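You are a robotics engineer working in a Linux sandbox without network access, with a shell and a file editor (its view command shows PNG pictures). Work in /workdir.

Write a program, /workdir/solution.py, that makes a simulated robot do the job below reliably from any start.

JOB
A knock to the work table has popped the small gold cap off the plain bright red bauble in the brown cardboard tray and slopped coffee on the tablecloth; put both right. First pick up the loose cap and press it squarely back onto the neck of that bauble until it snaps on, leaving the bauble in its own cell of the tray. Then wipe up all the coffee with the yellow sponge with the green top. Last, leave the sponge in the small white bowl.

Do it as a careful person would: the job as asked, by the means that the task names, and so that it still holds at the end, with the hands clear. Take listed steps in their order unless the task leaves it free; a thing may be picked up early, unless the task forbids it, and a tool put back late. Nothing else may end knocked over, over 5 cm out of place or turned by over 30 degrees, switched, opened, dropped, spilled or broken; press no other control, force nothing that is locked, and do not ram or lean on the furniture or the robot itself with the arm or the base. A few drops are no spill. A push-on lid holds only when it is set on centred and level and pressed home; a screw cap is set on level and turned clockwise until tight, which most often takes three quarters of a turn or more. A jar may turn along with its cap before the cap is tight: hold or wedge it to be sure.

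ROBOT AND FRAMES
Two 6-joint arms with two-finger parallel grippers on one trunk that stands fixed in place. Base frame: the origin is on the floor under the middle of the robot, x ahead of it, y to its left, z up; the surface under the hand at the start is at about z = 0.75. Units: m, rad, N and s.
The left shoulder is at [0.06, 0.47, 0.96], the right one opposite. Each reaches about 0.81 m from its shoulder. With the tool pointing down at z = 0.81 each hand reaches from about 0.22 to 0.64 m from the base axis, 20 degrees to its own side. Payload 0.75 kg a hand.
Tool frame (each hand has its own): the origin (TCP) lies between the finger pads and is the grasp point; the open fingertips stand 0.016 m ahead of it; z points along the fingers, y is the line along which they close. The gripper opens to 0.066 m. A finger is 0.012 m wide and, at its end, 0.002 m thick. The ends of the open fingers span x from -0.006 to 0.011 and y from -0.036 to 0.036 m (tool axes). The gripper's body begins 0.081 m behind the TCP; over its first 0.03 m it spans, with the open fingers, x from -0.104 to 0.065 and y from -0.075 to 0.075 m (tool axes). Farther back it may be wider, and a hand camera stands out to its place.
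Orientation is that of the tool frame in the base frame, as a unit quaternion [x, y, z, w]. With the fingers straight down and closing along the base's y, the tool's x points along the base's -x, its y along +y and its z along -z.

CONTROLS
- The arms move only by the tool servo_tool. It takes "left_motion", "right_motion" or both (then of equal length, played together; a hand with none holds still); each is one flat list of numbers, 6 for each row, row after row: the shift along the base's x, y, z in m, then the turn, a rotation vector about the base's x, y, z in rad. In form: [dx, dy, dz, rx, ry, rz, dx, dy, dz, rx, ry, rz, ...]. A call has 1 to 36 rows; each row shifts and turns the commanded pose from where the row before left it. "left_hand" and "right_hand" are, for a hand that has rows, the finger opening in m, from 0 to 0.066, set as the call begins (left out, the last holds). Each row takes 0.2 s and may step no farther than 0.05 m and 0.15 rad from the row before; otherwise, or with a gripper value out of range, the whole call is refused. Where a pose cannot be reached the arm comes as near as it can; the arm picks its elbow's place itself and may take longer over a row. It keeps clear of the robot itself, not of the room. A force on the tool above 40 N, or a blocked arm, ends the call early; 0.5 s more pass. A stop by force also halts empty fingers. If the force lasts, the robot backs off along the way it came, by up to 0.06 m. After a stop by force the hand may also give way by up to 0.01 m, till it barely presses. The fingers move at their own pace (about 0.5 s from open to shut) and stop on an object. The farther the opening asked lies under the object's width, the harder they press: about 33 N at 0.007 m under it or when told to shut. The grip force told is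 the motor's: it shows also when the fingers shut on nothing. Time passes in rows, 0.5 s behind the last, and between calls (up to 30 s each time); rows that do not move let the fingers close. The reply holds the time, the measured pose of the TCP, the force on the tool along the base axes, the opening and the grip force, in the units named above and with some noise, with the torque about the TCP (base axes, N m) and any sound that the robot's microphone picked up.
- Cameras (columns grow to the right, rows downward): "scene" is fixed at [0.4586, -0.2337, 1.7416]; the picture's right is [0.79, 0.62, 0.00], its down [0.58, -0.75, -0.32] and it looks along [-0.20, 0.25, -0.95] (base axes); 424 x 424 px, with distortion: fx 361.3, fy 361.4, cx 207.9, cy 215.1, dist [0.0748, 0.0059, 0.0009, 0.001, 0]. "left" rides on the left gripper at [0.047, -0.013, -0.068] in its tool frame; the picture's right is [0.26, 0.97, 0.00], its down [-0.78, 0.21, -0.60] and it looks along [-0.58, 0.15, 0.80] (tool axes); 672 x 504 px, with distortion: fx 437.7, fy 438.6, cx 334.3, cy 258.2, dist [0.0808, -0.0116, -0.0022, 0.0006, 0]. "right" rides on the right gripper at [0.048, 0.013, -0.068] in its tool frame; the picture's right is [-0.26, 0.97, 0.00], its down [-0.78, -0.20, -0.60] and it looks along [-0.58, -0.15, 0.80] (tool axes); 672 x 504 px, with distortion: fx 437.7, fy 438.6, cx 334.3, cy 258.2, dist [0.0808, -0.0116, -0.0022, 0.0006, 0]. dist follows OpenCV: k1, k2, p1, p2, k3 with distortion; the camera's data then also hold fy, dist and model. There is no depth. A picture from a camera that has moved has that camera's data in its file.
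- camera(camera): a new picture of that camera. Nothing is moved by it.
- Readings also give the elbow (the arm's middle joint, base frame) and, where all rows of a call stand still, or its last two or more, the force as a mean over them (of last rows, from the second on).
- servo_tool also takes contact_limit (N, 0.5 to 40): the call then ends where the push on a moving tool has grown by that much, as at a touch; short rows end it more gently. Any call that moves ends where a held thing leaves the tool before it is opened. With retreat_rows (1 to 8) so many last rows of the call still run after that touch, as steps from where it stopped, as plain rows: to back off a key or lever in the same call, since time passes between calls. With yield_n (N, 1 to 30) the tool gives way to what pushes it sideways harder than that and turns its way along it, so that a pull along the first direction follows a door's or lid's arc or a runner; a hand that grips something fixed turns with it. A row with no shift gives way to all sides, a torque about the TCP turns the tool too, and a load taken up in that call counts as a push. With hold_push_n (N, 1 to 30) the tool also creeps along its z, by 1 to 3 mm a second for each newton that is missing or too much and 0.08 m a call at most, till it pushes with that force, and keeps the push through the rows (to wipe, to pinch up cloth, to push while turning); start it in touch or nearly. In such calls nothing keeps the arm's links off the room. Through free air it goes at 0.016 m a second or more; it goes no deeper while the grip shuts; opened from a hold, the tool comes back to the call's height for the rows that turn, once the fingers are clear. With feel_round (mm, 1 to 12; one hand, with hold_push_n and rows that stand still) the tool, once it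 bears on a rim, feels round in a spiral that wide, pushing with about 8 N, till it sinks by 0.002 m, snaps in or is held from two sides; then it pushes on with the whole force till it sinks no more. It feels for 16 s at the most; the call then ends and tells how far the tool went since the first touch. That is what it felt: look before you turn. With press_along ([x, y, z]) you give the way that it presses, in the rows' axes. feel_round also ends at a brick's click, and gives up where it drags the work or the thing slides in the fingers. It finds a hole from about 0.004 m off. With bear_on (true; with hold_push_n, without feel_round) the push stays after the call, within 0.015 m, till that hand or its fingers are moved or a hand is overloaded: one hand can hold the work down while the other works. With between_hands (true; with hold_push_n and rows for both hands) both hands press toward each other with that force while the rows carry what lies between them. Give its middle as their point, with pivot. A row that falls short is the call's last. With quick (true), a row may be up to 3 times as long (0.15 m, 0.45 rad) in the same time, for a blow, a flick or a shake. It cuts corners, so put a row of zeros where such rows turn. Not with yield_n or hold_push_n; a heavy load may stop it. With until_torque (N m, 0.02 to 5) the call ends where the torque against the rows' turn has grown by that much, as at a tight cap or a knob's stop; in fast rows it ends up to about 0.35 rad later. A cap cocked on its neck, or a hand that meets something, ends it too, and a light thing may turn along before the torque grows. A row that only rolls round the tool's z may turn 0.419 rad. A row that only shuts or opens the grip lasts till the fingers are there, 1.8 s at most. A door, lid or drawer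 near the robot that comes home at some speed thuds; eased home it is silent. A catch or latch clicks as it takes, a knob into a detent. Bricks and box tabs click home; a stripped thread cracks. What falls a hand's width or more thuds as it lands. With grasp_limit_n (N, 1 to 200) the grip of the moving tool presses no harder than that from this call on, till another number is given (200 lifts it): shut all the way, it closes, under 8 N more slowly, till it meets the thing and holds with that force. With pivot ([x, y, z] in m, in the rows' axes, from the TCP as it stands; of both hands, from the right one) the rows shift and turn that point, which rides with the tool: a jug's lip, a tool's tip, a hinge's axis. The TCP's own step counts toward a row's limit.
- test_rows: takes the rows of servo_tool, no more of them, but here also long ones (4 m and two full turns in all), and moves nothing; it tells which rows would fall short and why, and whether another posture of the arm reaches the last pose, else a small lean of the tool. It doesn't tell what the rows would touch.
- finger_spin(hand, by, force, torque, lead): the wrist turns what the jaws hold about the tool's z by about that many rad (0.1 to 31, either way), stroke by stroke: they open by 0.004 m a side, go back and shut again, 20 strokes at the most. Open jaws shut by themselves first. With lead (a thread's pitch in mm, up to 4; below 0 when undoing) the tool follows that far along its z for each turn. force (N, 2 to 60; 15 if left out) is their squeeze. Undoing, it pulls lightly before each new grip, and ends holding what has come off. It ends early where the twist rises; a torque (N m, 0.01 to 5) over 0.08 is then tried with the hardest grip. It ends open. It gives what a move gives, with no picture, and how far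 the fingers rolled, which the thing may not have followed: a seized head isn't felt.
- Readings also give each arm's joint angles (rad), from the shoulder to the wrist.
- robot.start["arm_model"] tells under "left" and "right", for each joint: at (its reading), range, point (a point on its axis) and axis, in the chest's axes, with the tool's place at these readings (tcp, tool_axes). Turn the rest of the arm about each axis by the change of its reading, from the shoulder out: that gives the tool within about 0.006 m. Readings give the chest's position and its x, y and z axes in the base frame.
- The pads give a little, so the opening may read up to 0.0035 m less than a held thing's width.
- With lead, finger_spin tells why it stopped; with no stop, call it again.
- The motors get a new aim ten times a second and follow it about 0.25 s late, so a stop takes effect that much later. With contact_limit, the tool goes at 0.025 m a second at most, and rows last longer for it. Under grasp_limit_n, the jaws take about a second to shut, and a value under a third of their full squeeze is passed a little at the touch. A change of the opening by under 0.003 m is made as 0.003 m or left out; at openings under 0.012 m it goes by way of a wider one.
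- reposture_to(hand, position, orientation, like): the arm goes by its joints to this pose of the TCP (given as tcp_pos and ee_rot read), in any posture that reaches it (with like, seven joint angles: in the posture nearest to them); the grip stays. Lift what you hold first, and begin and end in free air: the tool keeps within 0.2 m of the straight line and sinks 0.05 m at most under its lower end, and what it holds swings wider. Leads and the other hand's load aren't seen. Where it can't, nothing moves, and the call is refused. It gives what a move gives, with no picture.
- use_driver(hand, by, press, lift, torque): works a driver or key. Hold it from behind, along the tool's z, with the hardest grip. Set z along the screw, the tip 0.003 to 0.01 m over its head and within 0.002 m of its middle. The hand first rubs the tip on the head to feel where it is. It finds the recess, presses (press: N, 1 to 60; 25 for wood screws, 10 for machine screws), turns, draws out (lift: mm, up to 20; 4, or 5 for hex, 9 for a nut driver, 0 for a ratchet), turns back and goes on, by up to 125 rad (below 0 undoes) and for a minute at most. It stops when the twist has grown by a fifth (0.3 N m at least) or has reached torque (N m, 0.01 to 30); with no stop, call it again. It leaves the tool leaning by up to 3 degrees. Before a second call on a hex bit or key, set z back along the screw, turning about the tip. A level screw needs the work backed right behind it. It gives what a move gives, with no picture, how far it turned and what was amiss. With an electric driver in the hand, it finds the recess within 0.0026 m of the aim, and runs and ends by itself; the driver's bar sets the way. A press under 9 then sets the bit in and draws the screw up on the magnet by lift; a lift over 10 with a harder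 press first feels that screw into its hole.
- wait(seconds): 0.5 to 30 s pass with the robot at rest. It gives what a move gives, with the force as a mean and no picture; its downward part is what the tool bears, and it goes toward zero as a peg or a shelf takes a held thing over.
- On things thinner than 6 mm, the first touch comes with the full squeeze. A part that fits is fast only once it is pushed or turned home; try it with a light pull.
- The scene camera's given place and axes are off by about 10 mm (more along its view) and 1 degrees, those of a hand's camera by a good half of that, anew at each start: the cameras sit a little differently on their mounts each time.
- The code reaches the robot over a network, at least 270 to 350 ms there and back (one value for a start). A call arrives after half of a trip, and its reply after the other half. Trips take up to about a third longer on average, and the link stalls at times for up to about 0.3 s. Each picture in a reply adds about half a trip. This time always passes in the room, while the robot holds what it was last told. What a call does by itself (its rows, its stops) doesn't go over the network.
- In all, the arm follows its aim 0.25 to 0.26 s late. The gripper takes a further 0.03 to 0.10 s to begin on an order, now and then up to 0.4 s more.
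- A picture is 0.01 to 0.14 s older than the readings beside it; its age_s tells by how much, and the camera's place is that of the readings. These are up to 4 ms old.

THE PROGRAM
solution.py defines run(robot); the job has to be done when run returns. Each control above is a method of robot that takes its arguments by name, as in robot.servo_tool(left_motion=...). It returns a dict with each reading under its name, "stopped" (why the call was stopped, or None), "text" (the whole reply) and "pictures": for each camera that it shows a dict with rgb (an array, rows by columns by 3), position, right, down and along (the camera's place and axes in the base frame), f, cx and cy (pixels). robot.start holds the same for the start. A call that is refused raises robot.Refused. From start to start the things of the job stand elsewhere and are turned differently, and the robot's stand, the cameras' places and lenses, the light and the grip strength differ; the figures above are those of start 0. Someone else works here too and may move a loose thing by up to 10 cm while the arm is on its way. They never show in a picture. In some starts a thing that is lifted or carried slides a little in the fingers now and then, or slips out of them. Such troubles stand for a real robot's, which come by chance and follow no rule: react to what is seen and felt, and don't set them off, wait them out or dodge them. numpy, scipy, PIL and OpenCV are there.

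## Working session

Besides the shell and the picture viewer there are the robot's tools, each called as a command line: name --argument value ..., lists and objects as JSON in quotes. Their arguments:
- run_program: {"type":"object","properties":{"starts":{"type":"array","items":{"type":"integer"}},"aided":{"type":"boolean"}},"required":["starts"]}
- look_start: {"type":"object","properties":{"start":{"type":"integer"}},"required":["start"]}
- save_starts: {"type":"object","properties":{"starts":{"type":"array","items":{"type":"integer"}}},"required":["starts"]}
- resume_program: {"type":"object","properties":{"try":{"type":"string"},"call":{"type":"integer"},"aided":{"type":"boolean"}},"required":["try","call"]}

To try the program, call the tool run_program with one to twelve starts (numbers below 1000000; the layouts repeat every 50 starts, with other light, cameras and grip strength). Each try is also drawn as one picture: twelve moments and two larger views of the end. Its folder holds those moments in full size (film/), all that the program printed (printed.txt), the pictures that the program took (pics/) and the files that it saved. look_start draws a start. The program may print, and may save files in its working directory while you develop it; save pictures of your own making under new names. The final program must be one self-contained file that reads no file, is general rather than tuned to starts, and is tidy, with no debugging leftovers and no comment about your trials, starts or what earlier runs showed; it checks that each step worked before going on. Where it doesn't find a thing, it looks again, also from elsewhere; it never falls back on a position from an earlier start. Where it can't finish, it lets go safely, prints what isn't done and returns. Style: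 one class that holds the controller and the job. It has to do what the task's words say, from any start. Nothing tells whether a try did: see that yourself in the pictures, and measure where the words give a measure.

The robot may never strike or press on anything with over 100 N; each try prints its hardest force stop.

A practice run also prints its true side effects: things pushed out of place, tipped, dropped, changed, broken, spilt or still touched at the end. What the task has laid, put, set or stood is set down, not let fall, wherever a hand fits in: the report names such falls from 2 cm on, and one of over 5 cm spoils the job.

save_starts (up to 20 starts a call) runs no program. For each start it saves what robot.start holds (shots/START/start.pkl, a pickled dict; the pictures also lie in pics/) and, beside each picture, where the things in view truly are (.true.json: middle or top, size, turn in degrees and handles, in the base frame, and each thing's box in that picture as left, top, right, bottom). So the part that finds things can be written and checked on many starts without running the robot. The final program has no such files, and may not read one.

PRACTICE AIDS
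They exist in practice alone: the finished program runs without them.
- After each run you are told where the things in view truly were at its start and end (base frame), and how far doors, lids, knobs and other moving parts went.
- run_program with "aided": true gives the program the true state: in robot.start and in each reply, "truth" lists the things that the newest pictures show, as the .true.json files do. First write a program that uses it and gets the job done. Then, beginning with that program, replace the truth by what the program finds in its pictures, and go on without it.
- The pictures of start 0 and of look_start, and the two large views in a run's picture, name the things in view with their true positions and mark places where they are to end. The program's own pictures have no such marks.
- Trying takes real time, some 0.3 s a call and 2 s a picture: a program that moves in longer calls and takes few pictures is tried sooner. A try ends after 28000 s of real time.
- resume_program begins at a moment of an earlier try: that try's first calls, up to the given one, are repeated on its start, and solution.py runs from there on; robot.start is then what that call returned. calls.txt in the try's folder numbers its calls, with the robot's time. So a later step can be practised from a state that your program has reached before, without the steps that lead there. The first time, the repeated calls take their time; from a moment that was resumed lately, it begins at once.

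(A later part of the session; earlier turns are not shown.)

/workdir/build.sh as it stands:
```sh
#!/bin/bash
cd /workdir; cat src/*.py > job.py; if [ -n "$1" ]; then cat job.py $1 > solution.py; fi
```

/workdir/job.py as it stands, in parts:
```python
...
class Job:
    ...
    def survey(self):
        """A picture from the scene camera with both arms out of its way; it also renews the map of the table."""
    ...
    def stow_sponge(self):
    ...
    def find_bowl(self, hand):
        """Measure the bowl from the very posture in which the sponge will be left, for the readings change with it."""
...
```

```bash
cd /workdir && cat src/25_plan.py src/38_seek.py src/40_cap.py
```

```text
    # -------------------------------------------------- finders, from above

    def plan(self, view, height, step=0.002, middle=(0.42, 0.0), reach=(0.30, 0.62)):
        """A picture redrawn on a level plane, in the base's x and y."""
        xs, ys = (np.arange(centre - half, centre + half, step) for centre, half in zip(middle, reach))
        points = np.stack(np.broadcast_arrays(xs[:, None], ys[None], height), -1)
        spots = self.pixels(view, points)
        seen = self.in_picture(view, spots, 2) & ((points - view.eye) @ view.axes[:, 2] > 0.02)
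        if hasattr(view, "tcp"):
            seen &= self.sample(self.finger_mask(view) * 1.0, spots) == 0
        blur = max(0.3, 0.4 * step * view.lens[0, 0] / abs(view.eye[2] - height))
        red, green, blue = (self.sample(channel, spots) for channel in self.colours(view, blur))
        high, low = np.max([red, green, blue], 0), np.min([red, green, blue], 0)
        pale = seen & (high > 0.4) & (low > 0.8 * high)
        _, labels, stats, _ = cv2.connectedComponentsWithStats(np.uint8(pale), connectivity=4)
        cloth = pale & (stats[labels, 4] * step ** 2 > 0.004)
        return SimpleNamespace(points=points, step=step, seen=seen, red=red, green=green, blue=blue, high=high,
                               cloth=cloth)

    @staticmethod
    def widened(plan, mask, margin):
        return cv2.distanceTransform(np.uint8(~mask), cv2.DIST_L2, 5) * plan.step <= margin

    def patches(self, plan, mask, least, gap=0.0):
        """The connected parts of a mask with their holes filled, measured in metres."""
        kernel = cv2.getStructuringElement(cv2.MORPH_ELLIPSE, (1 + 2 * round(gap / plan.step / 2),) * 2)
        joined = cv2.morphologyEx(np.uint8(mask & plan.seen), cv2.MORPH_CLOSE, kernel)
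        count, labels, stats, _ = cv2.connectedComponentsWithStats(np.uint8(binary_fill_holes(joined)))
        found = []
        for label in np.flatnonzero(stats[1:, 4] * plan.step ** 2 >= least) + 1:
            inside = labels == label
            points = plan.points[inside]
            corners = cv2.boxPoints(cv2.minAreaRect(np.float32(points[:, :2]))).astype(float)
            short, long = sorted(np.diff(corners[:3], axis=0), key=np.linalg.norm)
            found.append(SimpleNamespace(
                inside=inside, points=points, area=len(points) * plan.step ** 2,
                centre=np.r_[corners.mean(0), points[0, 2]], way=self.unit(np.r_[long, 0]),
                length=np.linalg.norm(long) + plan.step, width=np.linalg.norm(short) + plan.step))
        return found

    def around(self, plan, patch, near, far):
        return self.widened(plan, patch.inside, far) & ~self.widened(plan, patch.inside, near) & plan.seen

    @staticmethod
    def share(mask, region):
        return np.sum(mask & region) / max(region.sum(), 1)

    def spot_bauble(self, view):
        """Crimson patches of a bauble's size that lie in brown cardboard, the best first."""
        plan = self.plan(view, BALL_Z)
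        red, green, blue = plan.red, plan.green, plan.blue
        crimson = (red > 0.12) & (green < 0.5 * red) & (green - blue < 0.1 * red)
        brown = (red < 0.75) & (green > 0.55 * red) & (blue < 0.85 * red)
        found = []
        for patch in self.patches(plan, crimson, 0.0009, 0.008):
            if 0.04 < patch.length < 0.072 and patch.width > 0.6 * patch.length:
                patch.score = self.share(brown, self.around(plan, patch, 0.004, 0.012))
                found.append(patch)
        return sorted((patch for patch in found if patch.score > 0.3), key=lambda patch: -patch.score * patch.area)

    def spot_cap(self, view):
        """Small gold patches that lie on the bare cloth, the nearest to the bauble first."""
        plan = self.plan(view, TABLE_Z + 0.005, 0.0015)
        yellow = (plan.red + plan.green) / 2 - plan.blue
        gold = (yellow > 0.2 * plan.red + 0.03) & (plan.green > 0.62 * plan.red)
        found = []
        for patch in self.patches(plan, gold, 0.00007, 0.003):
            if 0.010 < patch.length < 0.029 and all(self.share(plan.cloth, self.around(plan, patch, *band)) > 0.5
                                                    for band in ((0.005, 0.012), (0.022, 0.034))):
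                patch.score = np.percentile((yellow - (plan.red - plan.green))[patch.inside], 75)
                found.append(patch)
        return sorted((patch for patch in found if patch.score > 0.1),
                      key=lambda patch: np.linalg.norm(patch.centre - self.ball))

    @staticmethod
    def is_green(red, green, blue):
        return (green > 0.05) & (green > 1.3 * red) & (green > 1.12 * blue)

    @staticmethod
    def is_yellow(red, green, blue):
        return (green > 0.2) & (green > 0.75 * red) & (green < 1.05 * red) & (blue < 0.5 * green)

    def spot_sponge(self, view):
        """Green patches of the size of the sponge's top, lying on the cloth or on the bowl, the best first."""
        found = []
        for floor in (TABLE_Z, TABLE_Z + BOWL_HEIGHT):
            plan = self.plan(view, floor + SPONGE[2])
            found += self.patches(plan, self.is_green(plan.red, plan.green, plan.blue), 0.003, 0.004)
        for patch in found:
            patch.score = -np.hypot(patch.length - SPONGE[0], patch.width - SPONGE[1])
        return sorted((patch for patch in found if patch.score > -0.02), key=lambda patch: -patch.score)

    def spot_coffee(self, view):
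        """Brown patches that lie on the bare cloth, the most coffee-like first."""
        plan = self.plan(view, TABLE_Z)
        red, green, blue = plan.red, plan.green, plan.blue
        brown = (red > 0.2) & (blue < 0.72 * red) & (green > 0.5 * red) & (green < 0.88 * red)
        found = []
        for patch in self.patches(plan, brown, 0.0008, 0.004):
            if patch.length < 0.16 and self.share(plan.cloth, self.around(plan, patch, 0.005, 0.015)) > 0.6:
                patch.score = np.percentile((1 - blue / np.maximum(red, 0.01))[patch.inside], 75)
                found.append(patch)
        return sorted((patch for patch in found if patch.score > 0.45), key=lambda patch: -patch.score)

    def spot_stains(self, view, spill):
        """What is left of a spill: places near it that are browner than the cloth around."""
        plan = self.plan(view, TABLE_Z, 0.002, spill.mean(0)[:2], (0.12, 0.12))
        distance = cKDTree(spill).query(plan.points)[0]
        tint = gaussian_filter(1 - plan.blue / np.maximum(plan.red, 0.05), 0.8)
        tint -= np.median(tint[plan.cloth]) if plan.cloth.any() else 0
        found = self.patches(plan, (tint > 0.035) & (plan.high > 0.25) & (distance < 0.014), 0.00002)
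        for patch in found:
            patch.score = tint[patch.inside].max()
        return found

    def spot_bowl(self, view):
        """White discs of the bowl's size that brighten toward their rim all the way round, the best first."""
        plan = self.plan(view, TABLE_Z + BOWL_HEIGHT, 0.0015)
        white = plan.seen & (plan.high > 0.3) & (np.minimum(plan.green, plan.blue) > 0.8 * plan.high)
        shade = np.float32(np.where(white, plan.green, np.nan))

        def shifted(image, spoke):
            return cv2.warpAffine(image, np.c_[np.eye(2), -spoke[1::-1] / plan.step], image.shape[::-1],
                                  borderValue=np.nan)

        spokes = self.ring(NOWHERE, UP, BOWL_RADIUS, 40)
        score, shown = np.zeros((2, *shade.shape))
        for spoke in spokes:
            rim, wall, floor = (shifted(shade, share * spoke) for share in (0.976, 0.88, 0.6))
            score += np.where(np.isnan(rim + wall + floor), 0, np.clip((rim - wall) / 0.05, -1, 1))
            shown += shifted(np.float32(plan.seen), spoke) > 0.5
        score /= np.maximum(shown, 0.8 * len(spokes))
        found = []
        for patch in self.patches(plan, score > 0.45, 0.0):
            weight = (score[patch.inside] - 0.45) ** 2
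            patch.centre, patch.score = weight @ patch.points / weight.sum(), score[patch.inside].max()
            if patch.score > 0.6 and np.linalg.norm(self.outreach("right", patch.centre)) < REACH + 0.1:
                found.append(patch)
        return sorted(found, key=lambda patch: -patch.score)

    # ------------------------------------------------------------ searching

    def clearance(self, plan, free):
        """How far each place on a plan is from all that is not free."""
        return cv2.distanceTransform(np.uint8(np.pad(free, 1)), cv2.DIST_L2, 5)[1:-1, 1:-1] * plan.step

    def survey(self):
        """A picture from the scene camera with both arms out of its way; it also renews the map of the table."""
        for hand in self.arms:
            self.stand_aside(hand)
        view = self.look("scene")
        if not any(arm.laden for arm in self.arms.values()):
            self.table = self.plan(view, TABLE_Z)
            for bowl in self.spot_bowl(view)[:1]:
                self.table.cloth &= np.linalg.norm((self.table.points - bowl.centre)[..., :2], axis=-1) > BOWL_RADIUS
        return view

    def bare_spot(self, near, room):
        """The nearest place on the cloth with that much room around it."""
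        clear = self.clearance(self.table, self.table.cloth)
        places = self.table.points[clear >= min(room, clear.max())]
        return places[np.linalg.norm(places - near, axis=1).argmin()]

    def stand_aside(self, hand):
        """Take a hand to its own side; a laden one stays low above bare cloth."""
        side = np.sign(self.arms[hand].points[1, 1])
        place, axes = np.array([0.25, 0.5 * side, 1.03]), DOWNWARD
        if self.arms[hand].laden:
            place = np.r_[self.bare_spot([0.25, 0.5 * side, TABLE_Z], 0.08)[:2], TRAVEL_Z]
        if np.linalg.norm(self.pose(hand)[0] - place) > 0.03:
            self.travel(hand, place, axes)

    def set_down(self, hand, near):
        """Put what a hand holds on the bare cloth; gives the place."""
        room, hold = (0.05, 0.001) if self.opening(hand) < 0.02 else (0.07, SPONGE_HOLD)
        place = self.bare_spot(near, room)
        self.travel(hand, place + (hold + 0.02) * UP)
        self.move(hand, place + (hold + 0.006) * UP, DOWNWARD)
        self.dip(hand, NOWHERE, TABLE_Z + hold - 0.003, rest=False)
        self.let_go(hand, min(self.opening(hand) * 2.3, OPEN))
        self.move(hand, place + 0.05 * UP, step=0.012)
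        return place

    def look_down_at(self, hand, place, height=0.15):
        """A picture from above, with the place in the gap between the fingers."""
        outward = self.unit(self.outreach(hand, place)) if hand == "right" else AHEAD
        tip = np.r_[place[:2], TABLE_Z + height] - (0.01 + 0.1 * height) * outward
        self.travel(hand, self.within(hand, tip, 0.56), self.facing(outward))
        view = self.look(hand)
        self.learn_mount(hand, view)
        self.learn_lean(hand, view)
        return view

    def facing(self, way):
        """The tool's axes with the fingers down and the camera looking along a level way."""
        return self.turn(np.arctan2(way[1], way[0]) * UP) @ DOWNWARD

    def guesses(self, hand, spot):
        """Where a thing seems to be: by the scene camera, twice, and then by the hand's own from several places."""
        for _ in range(2):
            yield from spot(self.survey())[:2]
        for y in np.sign(self.arms[hand].points[1, 1]) * np.array([0.0, 0.15, 0.3, 0.45]):
            for x in (0.28, 0.42):
                yield from spot(self.look_down_at(hand, np.array([x, y, TABLE_Z]), 0.22))[:1]

    def locate(self, hand, spot, name, guess=None, height=0.15):
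        """Bring a hand above a thing; gives the picture from there and the thing's patch in it."""
        known = [] if guess is None else [guess]
        for place in chain(known, (patch.centre for patch in self.guesses(hand, spot))):
            for _ in range(3):
                view = self.look_down_at(hand, place, height)
                near = [patch for patch in spot(view) if np.linalg.norm((patch.centre - place)[:2]) < 0.15]
                if not near:
                    break
                if np.linalg.norm((near[0].centre - place)[:2]) < 0.03:
                    return view, near[0]
                place = near[0].centre
        raise RuntimeError(f"the {name} was not found")

    # -------------------------------------------------------------- the cap

    def cap_bauble(self):
        baubles = self.spot_bauble(self.survey())
        self.ball = baubles[0].centre if baubles else self.locate("left", self.spot_bauble, "red bauble")[1].centre
        axis = None
        for _ in range(16):
            if axis is None:
                self.snapped = False
                held = self.take_cap("left")
                if held is None or not self.set_cap_on(held):
                    continue
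            elif axis[2] < np.cos(0.3):
                self.set_upright(axis)
            else:
                self.press_from_above(axis)
            axis = self.cap_on_neck()
            if axis is not None and self.snapped and axis[2] >= np.cos(0.3):
                return
        raise RuntimeError("the cap did not snap on")

    def take_cap(self, hand):
        """Pick the cap off the cloth; gives the middle of its foot in the tool frame, from the fingertips."""
        self.grip(hand, OPEN)
        view, patch = self.locate(hand, self.spot_cap, "cap", self.cap)
        self.cap = None
        foot = self.cap_on_cloth(view, patch.centre * [1, 1, 0] + TABLE_Z * UP, 0.03)
        if foot is None:
            return None
        self.move(hand, foot + 0.04 * UP, DOWNWARD, **{hand + "_hand": 0.04})
        view = self.look(hand)
        self.learn_mount(hand, view)
        foot = self.cap_on_cloth(view, foot, 0.015)
        if foot is None:
            return None
        self.settle(hand, foot + 0.025 * UP, DOWNWARD, 0.003, 4)
        self.move(hand, foot + 0.008 * UP, DOWNWARD)
        self.dip(hand, NOWHERE, foot[2] - 0.006, rest=False)
        foot[2] = self.pose(hand)[0][2]
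        self.dip(hand, NOWHERE, foot[2] + 0.006)
        self.move(hand, foot + 0.010 * UP, DOWNWARD)
        foot = self.cap_on_cloth(self.look(hand), foot, 0.008)
        if foot is None:
            return None
        self.settle(hand, foot + 0.002 * UP, DOWNWARD, 0.001, 6)
        self.grip(hand, 0, 200)
        if not self.has_cap(hand):
            self.grip(hand, 0.04)
            return None
        self.arms[hand].laden = True
        tip, axes = self.pose(hand)
        return axes.T @ (foot + 0.001 * UP - tip) * [1, 0, 1]

    def cap_on_cloth(self, view, foot, leeway):
        sight = self.find_cap(view, foot + 0.004 * UP, leeway)
        return None if sight is None else view.eye + sight * (foot[2] + 0.004 - view.eye[2]) / sight[2] - 0.004 * UP

    def has_cap(self, hand):
        return 0.012 < self.opening(hand) < 0.0175

    def see_ball(self, held=None):
        """Look at the bauble from where the hand is and note its middle; None if it doesn't show."""
        view = self.look("left")
        view.hidden = self.finger_mask(view) | (held is not None and self.cap_mask(view, held))
        ball = self.find_ball(view, self.ball, 0, view.hidden) or self.find_ball(view, self.ball, 0.015, view.hidden)
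        if ball is None:
            return None
        self.ball = ball.centre
        return view

    def come_over_ball(self, held):
        view, patch = self.locate("left", self.spot_bauble, "red bauble", self.ball)
        self.ball = patch.centre
        self.move("left", self.ball + 0.09 * UP, DOWNWARD)
        view = self.look("left")
        hidden = self.finger_mask(view) | (held is not None and self.cap_mask(view, held))
        self.learn_lean("left", view)
        ball = self.find_ball(view, self.ball, 0.02, hidden)
        if ball:
            self.ball = ball.centre

    def set_cap_on(self, held):
        """Try the cap on the neck with light touches till it sinks, press it, and let go.

        A cap that has cocked in the fingers is put back on the cloth, to be picked up level; that gives False.
        """
        hand, axis, axes, lost, first, deep = "left", UP, DOWNWARD, True, None, 0.0025
        for _ in range(12):
            if lost and self.has_cap(hand):
                self.come_over_ball(held)
            lost = True
            if not self.has_cap(hand):
                self.let_go(hand, 0.03)
                return True
            self.move(hand, self.ball + NECK_RISE * axis + [0.006, 0, 0.040] - axes @ held, axes)
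            view = self.see_ball(held)
            neck = view and self.find_neck(view, self.ball, view.hidden)
            if not neck:
                continue
            first = first or view
            if not self.sits_as_before(view, first):
                break
            axis, axes = neck.axis, self.swing(UP, UP + neck.axis) @ DOWNWARD
            self.move(hand, self.ball + NECK_RISE * axis + [0.001, -0.0007, 0.005] - axes @ held, axes)
            view = self.see_ball(held)
            seen = view and self.find_held(view, held, AHEAD)
            if seen is None:
                continue
            held, mouth, lost = seen, self.ball + NECK_RISE * axis + next(self.aims), False
            depth = self.touch_neck(held, mouth, axes, deep)
            if depth > deep:
                for force in (6, 10, 13):
                    if self.snapped or self.sunk(held, mouth) > deep + 0.003 or not self.press(hand, force * UP):
                        break
                self.press(hand, NOWHERE)
                self.let_go(hand, 0.03)
                return True
            deep = min(deep, max(depth + 0.0023, 0.001))
            self.dip(hand, held, mouth[2] + 0.005)
        self.cap = self.set_down(hand, self.ball - 0.1 * AHEAD)
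        return False

    def touch_neck(self, held, mouth, axes, deep):
        """Lower the cap with a few newtons, and once more where it is nearly deep; gives how far it sank."""
        self.line_up(held, mouth, axes)
        lever = self.point("left", held)[1][2, 1]
        reach = np.clip(6.0 * lever ** 2 / STIFFNESS[1], 0.004, 0.006)
        self.dip("left", held, mouth[2] - reach, rest=False)
        if -0.0012 < self.sunk(held, mouth) - deep < 0.0002:
            self.dip("left", held, mouth[2] - reach - 0.002, rest=False)
        return self.sunk(held, mouth)

    def sunk(self, held, mouth):
        return mouth[2] - self.point("left", held)[0][2]

    def line_up(self, held, mouth, axes):
        """Nudge the base joint and the wrist till a dip of the shoulder would land the cap on the mouth."""
        for _ in range(8):
            angles = self.joints("left")
            foot, jacobian = self.point("left", held)
            slant = jacobian[:, 1] / jacobian[2, 1]
            landing = (jacobian - np.outer(slant, jacobian[2]))[:2, [0, 4]]
            change = np.zeros(6)
            change[[0, 4]] = np.linalg.solve(landing, (mouth - foot + slant * (foot - mouth)[2])[:2])
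            size = np.abs(change) * np.linalg.norm(jacobian, axis=0)
            if size.max() > 0.003 or not 0.0015 < (foot - mouth)[2] < 0.008:
                self.move("left", mouth + 0.004 * slant - axes @ held, axes)
            elif size.max() > 0.0003:
                change[size <= 0.0003] = 0
                self.steer("left", [angles + change / 2, angles + change])
            else:
                break

    def along(self, axis):
        """The tool's axes for fingers that point down a leaning axis, as far as there is room."""
        lean = self.turn_of(self.swing(UP, axis))
        return self.turn(self.unit(lean) * min(np.linalg.norm(lean), 0.38)) @ DOWNWARD

    def cap_on_neck(self):
        """The way from the bauble's middle to the cap on it; None if the neck is bare."""
        axis, axes = None, DOWNWARD
        for height in (0.07, 0.075, 0.09):
            self.travel("left", self.ball - height * axes[:, 2], axes)
            view = self.see_ball()
            crown = view and self.find_crown(view, self.ball, view.hidden)
            if crown:
                axis, before, axes = crown.axis, axes, self.along(crown.axis)
                if axes[:, 2] @ before[:, 2] > np.cos(0.12):
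                    break
        return axis

    def press_from_above(self, axis):
        """Straddle the cap's loop, so that the fingertips bear on its shoulders, and push it home."""
        hand, axes = "left", self.along(axis)
        top = self.ball + (NECK_RISE - 0.0035 + CAP_HEIGHT) * axis
        for _ in range(4):
            self.move(hand, top + 0.015 * axis, axes, left_hand=0.024)
            self.line_up(NOWHERE, top + 0.0005 * AHEAD, axes)
            for _ in range(3):
                if self.sunk(NOWHERE, top) < -0.002:
                    self.dip(hand, NOWHERE, top[2] + 0.0012, learn=True)
            if self.grip(hand, 0.009) < 0.012:
                self.dip(hand, NOWHERE, top[2] - 0.002, rest=False)
                through_foot = self.unit(top - self.ball + BALL_RADIUS * UP)
                for force in (8, 13, 17, 21, 25):
                    strayed = np.linalg.norm(self.pose(hand)[0] - top) > 0.005
                    if self.snapped or strayed or not self.press(hand, force * through_foot):
                        break
                self.press(hand, NOWHERE)
                self.dip(hand, NOWHERE, self.pose(hand)[0][2] + 0.002)
                self.grip(hand, 0.024)
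                return
            top += max(0.0007 - self.sunk(NOWHERE, top), 0) * axis
            self.grip(hand, 0.024)

    def set_upright(self, axis):
        """Take a leaning bauble by its cap and turn it about its middle."""
        hand, axes = "left", self.along(axis)
        hold = self.ball + NECK_RISE * axis
        self.move(hand, hold - 0.02 * axes[:, 2], axes, left_hand=0.026)
        self.settle(hand, hold, axes, 0.0015)
        self.grip(hand, 0, 15)
        if self.has_cap(hand):
            tip, axes = self.pose(hand)
            turns = self.turn(np.outer(np.linspace(0.1, 1, 10), self.turn_of(self.swing(axis, UP))))
            self.follow(hand, [(self.ball + turn @ (tip - self.ball) - 0.001 * UP, turn @ axes) for turn in turns])
        self.grip(hand, 0.026)
```

```bash
cd /workdir && cat devbase.py devall.py; cat lg.sh
```

```text
import pickle
np.set_printoptions(linewidth=200,suppress=True,precision=1)
class Dev(Job):
    def __init__(s,robot):
        s.views=[]; s.file=open('log.txt','w')
        for h in ('left','right'):
            if h not in robot.start.setdefault('pictures',{}): robot.start['pictures'][h]=robot.camera(camera=h)['pictures'][h]
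        super().__init__(robot)
    def say(s,*a): print('t%.0f'%s.now['time_s'],*a,file=s.file,flush=True)
    def sound(s):
        return ' '.join(l for l in s.now['text'].split('\n') if not l.startswith(('left_','right_','chest','time_s','stops so far')) and 'joints allow' not in l)
    def send(s,hand,aims,**k):
        r=super().send(hand,aims,**k)
        s.say('   .',hand[0],s.pose(hand)[0]*1e3,'F',np.array(s.now[hand+'_force']),'w %.1f g %.0f'%(s.opening(hand)*1e3,s.now[hand+'_grip_force']),'q',np.round(np.array(s.now[hand+'_joint angles'])[JOINTS]*57.3).astype(int),s.sound(),s.now['stopped'] or '')
        if s.sound(): s.say('!!',s.sound()[:150])
        return r
    def look(s,c):
        r=s.robot.camera(camera=c); s.last_truth=r.get('truth'); v=s.placed(r['pictures'][c],c); v.truth=s.last_truth; s.views.append((c,s.now['time_s'],v))
        T=s.last_truth or []
        near=[(t['name'][:8],t['centre'],t.get('tilt')) for t in T if t['name']=='sponge' or 'baub' in t['name'] and np.linalg.norm(np.array(t['centre'])-s.ball)<.055]
        s.say('  look',len(s.views)-1,c,near[:3] if c!='scene' else ''); return v
    def dump(s):
        for c,t,v in s.views: v.__dict__.pop('hidden',None)
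        pickle.dump(s.views,open('views.pkl','wb'))
def brief(x):
    if isinstance(x,np.ndarray): return str(x*1e3) if x.size<4 else '.'
    if isinstance(x,(float,np.floating)): return '%.4g'%x
    if isinstance(x,(list,tuple)): return '('+' '.join(map(brief,x[:4]))+')'
    if isinstance(x,SimpleNamespace): return 'view' if hasattr(x,'rgb') else '{'+' '.join(k+'='+brief(v) for k,v in vars(x).items() if k in('centre','score','share','axis','way','doubt','length','width','up'))+'}'
    return getattr(x,'__name__',str(x))
def traced(name,before=False):
    f=getattr(Job,name)
    def g(s,*a,**k):
        if before: s.say('>',name,brief(a))
        r=f(s,*a,**k)
        if not before or r is not None: s.say(name,brief(r))
        return r
    g.__name__=name; setattr(Dev,name,g)
for n in 'spot_cap spot_bauble spot_sponge spot_coffee spot_bowl find_vertical find_neck find_held sits_as_before cap_on_neck cap_on_cloth dents straddle spot_stains find_rim scene_shift has_sponge find_sponge'.split():
    if hasattr(Job,n): traced(n)
for n in 'take_cap set_upright set_down set_cap_on press_from_above press locate take_sponge wipe put_sponge carry_to_bowl sponge_in_bowl'.split():
    if hasattr(Job,n): traced(n,True)
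def _touch(s,held,mouth,axes,deep):
    r=Job.touch_neck(s,held,mouth,axes,deep); off=s.point('left',held)[0]-mouth
    s.say('TOUCH',r>deep,'off',off*1e3,'aim',(mouth-s.ball)*1e3,'held',held*1e3,'F',np.array(s.now['left_force'])); return r
Dev.touch_neck=_touch
def _put(s,hand):
    send=s.send
    def spy(h,aims,**k):
        r=send(h,aims,**k); T=[]
        for c in (h,'scene'):
            s.look(c); T+=s.last_truth or []
        D={t['name'][-6:]:(np.array(t['centre'])*1e3).round().astype(int).tolist() for t in T if 'bowl' in t['name'] or t['name']=='sponge'}
        s.say('PUT tip',s.pose(h)[0]*1e3,D); return r
    s.say('> put_sponge',s.bowl.centre*1e3)
    if 'truth' in s.robot.start: s.send=spy
    Job.put_sponge(s,hand); s.__dict__.pop('send',None)
Dev.put_sponge=_put
import traceback
def run(robot):
    J=Dev(robot)
    try: drive(J,robot)
    except Exception as e: J.say('CRASH',traceback.format_exc()); print('CRASH',repr(e))
    finally: J.dump()
#!/bin/bash
# lg.sh runprefix [pattern]
pat=${2:-'TOUCH|sits_as_before False|press \(|heard|cap_on_neck|put_cap|press_from|!!|find_neck None|find_held None'}
for d in runs/$1*; do echo "== $d"; grep -v '   \.' $d/log.txt | grep -E "$pat" | sed "s/('sponge'[^)]*)//; s/  */ /g" | cut -c1-150; done
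```

```bash
cd /workdir && cat > devx.py <<'E'
def drive(J,robot):
    J.survey(); J.find_bowl('right'); J.stow_sponge()
E
cat devbase.py devall.py devx.py > dev.py; ./build.sh dev.py; python -c "import solution"
```

```text
(no output)
```

run_program --starts '[122,138,118,20,21,23]' --aided true

```text
start 122: the program ran to its end; ended at 123 s after 65 calls; force stops 0; side effects: sponge was laid on the spill, not wiped over it; picture: runs/040_start122/film.png
truly, at the start (base frame, m): plain bauble middle [0.374, 0.278, 0.786], turned -90.0 degrees; sponge middle [0.269, -0.203, 0.766]; weighing bowl middle [0.445, -0.252, 0.774], turned -180.0 degrees; bauble cap middle [0.374, 0.134, 0.823], turned -90.0 degrees; bauble cap middle [0.374, 0.206, 0.823], turned -90.0 degrees; bauble cap middle [0.374, 0.062, 0.823], turned -90.0 degrees; bauble cap middle [0.446, 0.134, 0.823], turned -90.0 degrees; bauble cap middle [0.446, 0.206, 0.823], turned -90.0 degrees; plain bauble middle [0.374, 0.134, 0.786], turned -90.0 degrees; plain bauble middle [0.374, 0.062, 0.786], turned -90.0 degrees; plain bauble middle [0.374, 0.206, 0.786], turned -90.0 degrees; bauble cap middle [0.29, 0.02, 0.759], turned -90.0 degrees; bauble cap middle [0.446, 0.278, 0.823], turned -90.0 degrees; plain bauble middle [0.446, 0.134, 0.786], turned -90.0 degrees; plain bauble middle [0.446, 0.206, 0.786], turned -90.0 degrees; bauble tray middle [0.41, 0.17, 0.764], turned -90.0 degrees
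truly, at the end (base frame, m): plain bauble middle [0.374, 0.278, 0.786], turned -90.0 degrees; sponge middle [0.437, -0.335, 0.784]; weighing bowl middle [0.445, -0.252, 0.774], turned -180.0 degrees; bauble cap middle [0.446, 0.278, 0.823], turned -90.0 degrees; bauble cap middle [0.374, 0.206, 0.823], turned -90.0 degrees; plain bauble middle [0.446, 0.278, 0.786], turned -90.0 degrees; heat press switch middle [0.534, 0.577, 0.771], slid to 0.0 (shut 0.0, open 0.014); plain bauble middle [0.374, 0.206, 0.786], turned -90.0 degrees; rubber stamp middle [0.54, -0.39, 0.789], turned -90.0 degrees; white print blank middle [0.545, 0.46, 0.751], turned -90.0 degrees; bauble cap middle [0.446, 0.206, 0.823], turned -90.0 degrees; gift card middle [0.545, -0.51, 0.75], turned -90.0 degrees; cash box key middle [0.52, -0.723, 0.79], turned to 0.0 degrees (shut 0.0, open 90.0); plain bauble middle [0.446, 0.206, 0.786], turned -90.0 degrees; bauble cap middle [0.374, 0.134, 0.823], turned -90.0 degrees
truly, parts that move: kitchen scale tare button slides from 0 (shut) to 2 (open) mm: -0 at the start, -0 to -0 on the way, -0 at the end; turntable switch slides from 0 (shut) to 14 (open) mm: 0 at the start, 0 to 0 on the way, 0 at the end; heat press switch slides from 0 (shut) to 14 (open) mm: 0 at the start, 0 to 0 on the way, 0 at the end; cash box key turns from 0 (shut) to 90 (open) degrees: 0 at the start, 0 to 0 on the way, 0 at the end

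start 138: the program ran to its end; ended at 249 s after 144 calls; force stops 0; side effects: sponge was laid on the spill, not wiped over it; picture: runs/040_start138/film.png
truly, at the start (base frame, m): plain bauble middle [0.374, 0.278, 0.786], turned -90.0 degrees; sponge middle [0.3, -0.349, 0.766]; weighing bowl middle [0.442, -0.301, 0.774], turned 99.0 degrees; bauble cap middle [0.374, 0.134, 0.823], turned -90.0 degrees; bauble cap middle [0.374, 0.206, 0.823], turned -90.0 degrees; bauble cap middle [0.374, 0.062, 0.823], turned -90.0 degrees; bauble cap middle [0.446, 0.134, 0.823], turned -90.0 degrees; plain bauble middle [0.374, 0.134, 0.786], turned -90.0 degrees; bauble cap middle [0.446, 0.206, 0.823], turned -90.0 degrees; plain bauble middle [0.374, 0.206, 0.786], turned -90.0 degrees; plain bauble middle [0.374, 0.062, 0.786], turned -90.0 degrees; plain bauble middle [0.446, 0.134, 0.786], turned -90.0 degrees; plain bauble middle [0.446, 0.206, 0.786], turned -90.0 degrees; bauble cap middle [0.446, 0.278, 0.823], turned -90.0 degrees; bauble tray middle [0.41, 0.17, 0.764], turned -90.0 degrees; bauble cap middle [0.29, 0.02, 0.759], turned -90.0 degrees
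truly, at the end (base frame, m): plain bauble middle [0.374, 0.278, 0.786], turned -90.0 degrees; sponge middle [0.421, -0.35, 0.8]; weighing bowl middle [0.435, -0.352, 0.774], turned 95.0 degrees; rubber stamp middle [0.54, -0.39, 0.789], turned -90.0 degrees; gift card middle [0.545, -0.51, 0.75], turned -90.0 degrees; coin middle [0.615, -0.53, 0.751], turned -90.0 degrees; transfer sheet middle [0.57, -0.28, 0.751], its own corners [[0.525, -0.235, 0.75], [0.525, -0.325, 0.75], [0.615, -0.325, 0.75], [0.615, -0.235, 0.75]], 100% lying open; coin middle [0.61, -0.57, 0.751], turned -90.0 degrees; ink pad middle [0.68, -0.39, 0.758], turned -90.0 degrees; cash box key middle [0.52, -0.723, 0.79], turned to 0.0 degrees (shut 0.0, open 90.0); bauble cap middle [0.446, 0.278, 0.823], turned -90.0 degrees; cash box lid middle [0.6, -0.725, 0.826], turned to -0.0 degrees (shut 0.0, open 105.0); kitchen scale tare button middle [0.539, -0.155, 0.769], slid to -0.0 (shut 0.0, open 0.002); star-print card stand middle [0.7, -0.53, 0.761], turned -87.0 degrees; bauble cap middle [0.374, 0.206, 0.823], turned -90.0 degrees; plain bauble middle [0.446, 0.278, 0.786], turned -90.0 degrees
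truly, parts that move: kitchen scale tare button slides from 0 (shut) to 2 (open) mm: -0 at the start, -0 to -0 on the way, -0 at the end; heat press switch slides from 0 (shut) to 14 (open) mm: 0 at the start, 0 to 0 on the way, 0 at the end; engraver switch slides from 0 (shut) to 14 (open) mm: 0 at the start, 0 to 0 on the way, 0 at the end; cash box lid turns from 0 (shut) to 105 (open) degrees: -0 at the start, -0 to -0 on the way, -0 at the end; turntable switch slides from 0 (shut) to 14 (open) mm: 0 at the start, 0 to 0 on the way, 0 at the end; cash box key turns from 0 (shut) to 90 (open) degrees: 0 at the start, 0 to 0 on the way, 0 at the end
CRASH RuntimeError('the sponge was not found')

start 118: the program ran to its end; ended at 110 s after 63 calls; force stops 0; side effects: sponge was laid on the spill, not wiped over it; picture: runs/040_start118/film.png
truly, at the start (base frame, m): plain bauble middle [0.374, 0.278, 0.786], turned -90.0 degrees; sponge middle [0.337, -0.294, 0.766]; weighing bowl middle [0.463, -0.26, 0.774], turned -4.0 degrees; bauble cap middle [0.374, 0.206, 0.823], turned -90.0 degrees; bauble cap middle [0.374, 0.134, 0.823], turned -90.0 degrees; bauble cap middle [0.446, 0.206, 0.823], turned -90.0 degrees; bauble cap middle [0.446, 0.134, 0.823], turned -90.0 degrees; bauble cap middle [0.374, 0.062, 0.823], turned -90.0 degrees; plain bauble middle [0.374, 0.206, 0.786], turned -90.0 degrees; plain bauble middle [0.374, 0.134, 0.786], turned -90.0 degrees; bauble cap middle [0.446, 0.278, 0.823], turned -90.0 degrees; plain bauble middle [0.446, 0.206, 0.786], turned -90.0 degrees; plain bauble middle [0.446, 0.134, 0.786], turned -90.0 degrees; bauble tray middle [0.41, 0.17, 0.764], turned -90.0 degrees;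 plain bauble middle [0.374, 0.062, 0.786], turned -90.0 degrees; plain bauble middle [0.446, 0.278, 0.786], turned -90.0 degrees
truly, at the end (base frame, m): plain bauble middle [0.374, 0.278, 0.786], turned -90.0 degrees; sponge middle [0.473, -0.254, 0.8]; weighing bowl middle [0.463, -0.26, 0.774], turned -4.0 degrees; bauble cap middle [0.446, 0.278, 0.823], turned -90.0 degrees; bauble cap middle [0.374, 0.206, 0.823], turned -90.0 degrees; plain bauble middle [0.446, 0.278, 0.786], turned -90.0 degrees; heat press switch middle [0.534, 0.577, 0.771], slid to 0.0 (shut 0.0, open 0.014); plain bauble middle [0.374, 0.206, 0.786], turned -90.0 degrees; rubber stamp middle [0.54, -0.39, 0.789], turned -90.0 degrees; white print blank middle [0.545, 0.46, 0.751], turned -90.0 degrees; bauble cap middle [0.446, 0.206, 0.823], turned -90.0 degrees; gift card middle [0.545, -0.51, 0.75], turned -90.0 degrees; cash box key middle [0.52, -0.723, 0.79], turned to 0.0 degrees (shut 0.0, open 90.0); plain bauble middle [0.446, 0.206, 0.786], turned -90.0 degrees; bauble cap middle [0.374, 0.134, 0.823], turned -90.0 degrees
truly, parts that move: kitchen scale tare button slides from 0 (shut) to 2 (open) mm: -0 at the start, -0 to -0 on the way, -0 at the end; heat press switch slides from 0 (shut) to 14 (open) mm: 0 at the start, 0 to 0 on the way, 0 at the end; turntable switch slides from 0 (shut) to 14 (open) mm: 0 at the start, 0 to 0 on the way, 0 at the end; turntable plate turns from 0 (shut) to 360 (open) degrees: 0 at the start, 0 to 0 on the way, 0 at the end; cash box key turns from 0 (shut) to 90 (open) degrees: 0 at the start, 0 to 0 on the way, 0 at the end

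start 20: the program ran to its end; ended at 334 s after 151 calls; force stops 1, the hardest at 40 N; side effects: bead bowl was pushed out of place; picture: runs/040_start20/film.png
truly, at the start (base frame, m): plain bauble middle [0.324, 0.278, 0.786], turned -90.0 degrees; sponge middle [0.277, -0.347, 0.766]; weighing bowl middle [0.41, -0.25, 0.774], turned -90.0 degrees; bauble cap middle [0.324, 0.134, 0.823], turned -90.0 degrees; bauble cap middle [0.324, 0.206, 0.823], turned -90.0 degrees; bauble cap middle [0.396, 0.134, 0.823], turned -90.0 degrees; bauble cap middle [0.324, 0.062, 0.823], turned -90.0 degrees; bauble cap middle [0.396, 0.206, 0.823], turned -90.0 degrees; plain bauble middle [0.324, 0.134, 0.786], turned -90.0 degrees; kitchen scale tare button middle [0.489, -0.155, 0.769], slid to -0.0 (shut 0.0, open 0.002); plain bauble middle [0.324, 0.206, 0.786], turned -90.0 degrees; plain bauble middle [0.396, 0.134, 0.786], turned -90.0 degrees; plain bauble middle [0.324, 0.062, 0.786], turned -90.0 degrees; bauble cap middle [0.396, 0.278, 0.823], turned -90.0 degrees; plain bauble middle [0.396, 0.206, 0.786], turned -90.0 degrees; bauble tray middle [0.36, 0.17, 0.764], turned -90.0 degrees
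truly, at the end (base frame, m): plain bauble middle [0.324, 0.278, 0.786], turned -90.0 degrees; sponge middle [0.358, -0.197, 0.806]; weighing bowl middle [0.356, -0.197, 0.774], turned -100.0 degrees; rubber stamp middle [0.49, -0.39, 0.789], turned -90.0 degrees; gift card middle [0.495, -0.51, 0.75], turned -90.0 degrees; coin middle [0.565, -0.53, 0.751], turned -90.0 degrees; transfer sheet middle [0.52, -0.28, 0.751], its own corners [[0.475, -0.235, 0.75], [0.475, -0.325, 0.75], [0.565, -0.325, 0.75], [0.565, -0.235, 0.75]], 100% lying open; coin middle [0.56, -0.57, 0.751], turned -90.0 degrees; ink pad middle [0.63, -0.39, 0.758], turned -90.0 degrees; cash box key middle [0.47, -0.723, 0.79], turned to 0.0 degrees (shut 0.0, open 90.0); bauble cap middle [0.396, 0.278, 0.823], turned -90.0 degrees; star-print card stand middle [0.65, -0.53, 0.761], turned -87.0 degrees; cash box lid middle [0.55, -0.725, 0.826], turned to -0.0 degrees (shut 0.0, open 105.0); kitchen scale tare button middle [0.489, -0.155, 0.769], slid to -0.0 (shut 0.0, open 0.002); plain bauble middle [0.396, 0.278, 0.786], turned -90.0 degrees; bauble cap middle [0.324, 0.206, 0.823], turned -90.0 degrees
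truly, parts that move: kitchen scale tare button slides from 0 (shut) to 2 (open) mm: -0 at the start, -0 to 0.5 on the way, -0 at the end; turntable switch slides from 0 (shut) to 14 (open) mm: 0 at the start, 0 to 0 on the way, 0 at the end; cash box lid turns from 0 (shut) to 105 (open) degrees: -0 at the start, -0 to -0 on the way, -0 at the end; cash box key turns from 0 (shut) to 90 (open) degrees: 0 at the start, 0 to 0 on the way, 0 at the end; turntable plate turns from 0 (shut) to 360 (open) degrees: 0 at the start, 0 to 0 on the way, 0 at the end; heat press switch slides from 0 (shut) to 14 (open) mm: 0 at the start, 0 to 0 on the way, 0 at the end
CRASH RuntimeError('the sponge was not found')

start 21: the program ran to its end; ended at 140 s after 75 calls; force stops 0; side effects: sponge was laid on the spill, not wiped over it; picture: runs/040_start21/film.png
truly, at the start (base frame, m): plain bauble middle [0.324, 0.278, 0.786], turned -90.0 degrees; sponge middle [0.253, -0.23, 0.766]; weighing bowl middle [0.395, -0.259, 0.774], turned -15.0 degrees; bauble cap middle [0.324, 0.134, 0.823], turned -90.0 degrees; bauble cap middle [0.324, 0.062, 0.823], turned -90.0 degrees; bauble cap middle [0.396, 0.134, 0.823], turned -90.0 degrees; bauble cap middle [0.324, 0.206, 0.823], turned -90.0 degrees; bauble cap middle [0.396, 0.206, 0.823], turned -90.0 degrees; plain bauble middle [0.324, 0.134, 0.786], turned -90.0 degrees; plain bauble middle [0.324, 0.062, 0.786], turned -90.0 degrees; plain bauble middle [0.396, 0.134, 0.786], turned -90.0 degrees; plain bauble middle [0.324, 0.206, 0.786], turned -90.0 degrees; plain bauble middle [0.396, 0.206, 0.786], turned -90.0 degrees; bauble cap middle [0.396, 0.278, 0.823], turned -90.0 degrees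; bauble tray middle [0.36, 0.17, 0.764], turned -90.0 degrees; turntable switch middle [0.478, 0.107, 0.767], slid to 0.0 (shut 0.0, open 0.014)
truly, at the end (base frame, m): plain bauble middle [0.324, 0.278, 0.786], turned -90.0 degrees; sponge middle [0.4, -0.173, 0.8]; weighing bowl middle [0.389, -0.182, 0.774], turned -15.0 degrees; bauble cap middle [0.396, 0.278, 0.823], turned -90.0 degrees; plain bauble middle [0.396, 0.278, 0.786], turned -90.0 degrees; rubber stamp middle [0.49, -0.39, 0.789], turned -90.0 degrees; bauble cap middle [0.324, 0.206, 0.823], turned -90.0 degrees; white print blank middle [0.495, 0.46, 0.751], turned -90.0 degrees; gift card middle [0.495, -0.51, 0.75], turned -90.0 degrees; bauble cap middle [0.396, 0.206, 0.823], turned -90.0 degrees; plain bauble middle [0.324, 0.206, 0.786], turned -90.0 degrees; engraver switch middle [0.584, 0.287, 0.95], slid to 0.0 (shut 0.0, open 0.014); cash box key middle [0.47, -0.723, 0.79], turned to 0.0 degrees (shut 0.0, open 90.0); plain bauble middle [0.396, 0.206, 0.786], turned -90.0 degrees; cash box lid middle [0.55, -0.725, 0.826], turned to -0.0 degrees (shut 0.0, open 105.0); coin middle [0.565, -0.53, 0.751], turned -90.0 degrees
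truly, parts that move: turntable switch slides from 0 (shut) to 14 (open) mm: 0 at the start, 0 to 0 on the way, 0 at the end; kitchen scale tare button slides from 0 (shut) to 2 (open) mm: -0 at the start, -0 to -0 on the way, -0 at the end; engraver switch slides from 0 (shut) to 14 (open) mm: 0 at the start, 0 to 0 on the way, 0 at the end; cash box key turns from 0 (shut) to 90 (open) degrees: 0 at the start, 0 to 0 on the way, 0 at the end; cash box lid turns from 0 (shut) to 105 (open) degrees: -0 at the start, -0 to -0 on the way, -0 at the end; turntable plate turns from 0 (shut) to 360 (open) degrees: 0 at the start, 0 to 0 on the way, 0 at the end

start 23: the program ran to its end; ended at 114 s after 59 calls; force stops 0; side effects: sponge was laid on the spill, not wiped over it; picture: runs/040_start23/film.png
truly, at the start (base frame, m): plain bauble middle [0.424, 0.278, 0.786], turned -90.0 degrees; sponge middle [0.366, -0.323, 0.766]; weighing bowl middle [0.51, -0.263, 0.774], turned -21.0 degrees; bauble cap middle [0.424, 0.062, 0.823], turned -90.0 degrees; bauble cap middle [0.424, 0.134, 0.823], turned -90.0 degrees; bauble cap middle [0.424, 0.206, 0.823], turned -90.0 degrees; plain bauble middle [0.424, 0.062, 0.786], turned -90.0 degrees; plain bauble middle [0.424, 0.134, 0.786], turned -90.0 degrees; bauble cap middle [0.34, 0.02, 0.759], turned -90.0 degrees; kitchen scale tare button middle [0.589, -0.155, 0.769], slid to -0.0 (shut 0.0, open 0.002); bauble cap middle [0.496, 0.134, 0.823], turned -90.0 degrees; plain bauble middle [0.424, 0.206, 0.786], turned -90.0 degrees; bauble cap middle [0.496, 0.206, 0.823], turned -90.0 degrees; plain bauble middle [0.496, 0.134, 0.786], turned -90.0 degrees; rubber stamp middle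 [0.59, -0.39, 0.789], turned -90.0 degrees; transfer sheet middle [0.62, -0.28, 0.751], its own corners [[0.575, -0.235, 0.75], [0.575, -0.325, 0.75], [0.665, -0.325, 0.75], [0.665, -0.235, 0.75]], 100% lying open
truly, at the end (base frame, m): plain bauble middle [0.424, 0.278, 0.786], turned -90.0 degrees; sponge middle [0.521, -0.259, 0.8]; weighing bowl middle [0.51, -0.263, 0.774], turned -21.0 degrees; bauble cap middle [0.496, 0.278, 0.823], turned -90.0 degrees; bauble cap middle [0.424, 0.206, 0.823], turned -90.0 degrees; plain bauble middle [0.496, 0.278, 0.786], turned -90.0 degrees; plain bauble middle [0.424, 0.206, 0.786], turned -90.0 degrees; bauble cap middle [0.496, 0.206, 0.823], turned -90.0 degrees; rubber stamp middle [0.59, -0.39, 0.789], turned -90.0 degrees
truly, parts that move: kitchen scale tare button slides from 0 (shut) to 2 (open) mm: -0 at the start, -0 to -0 on the way, -0 at the end; turntable switch slides from 0 (shut) to 14 (open) mm: 0 at the start, 0 to 0 on the way, 0 at the end; turntable plate turns from 0 (shut) to 360 (open) degrees: 0 at the start, 0 to 0 on the way, 0 at the end
```

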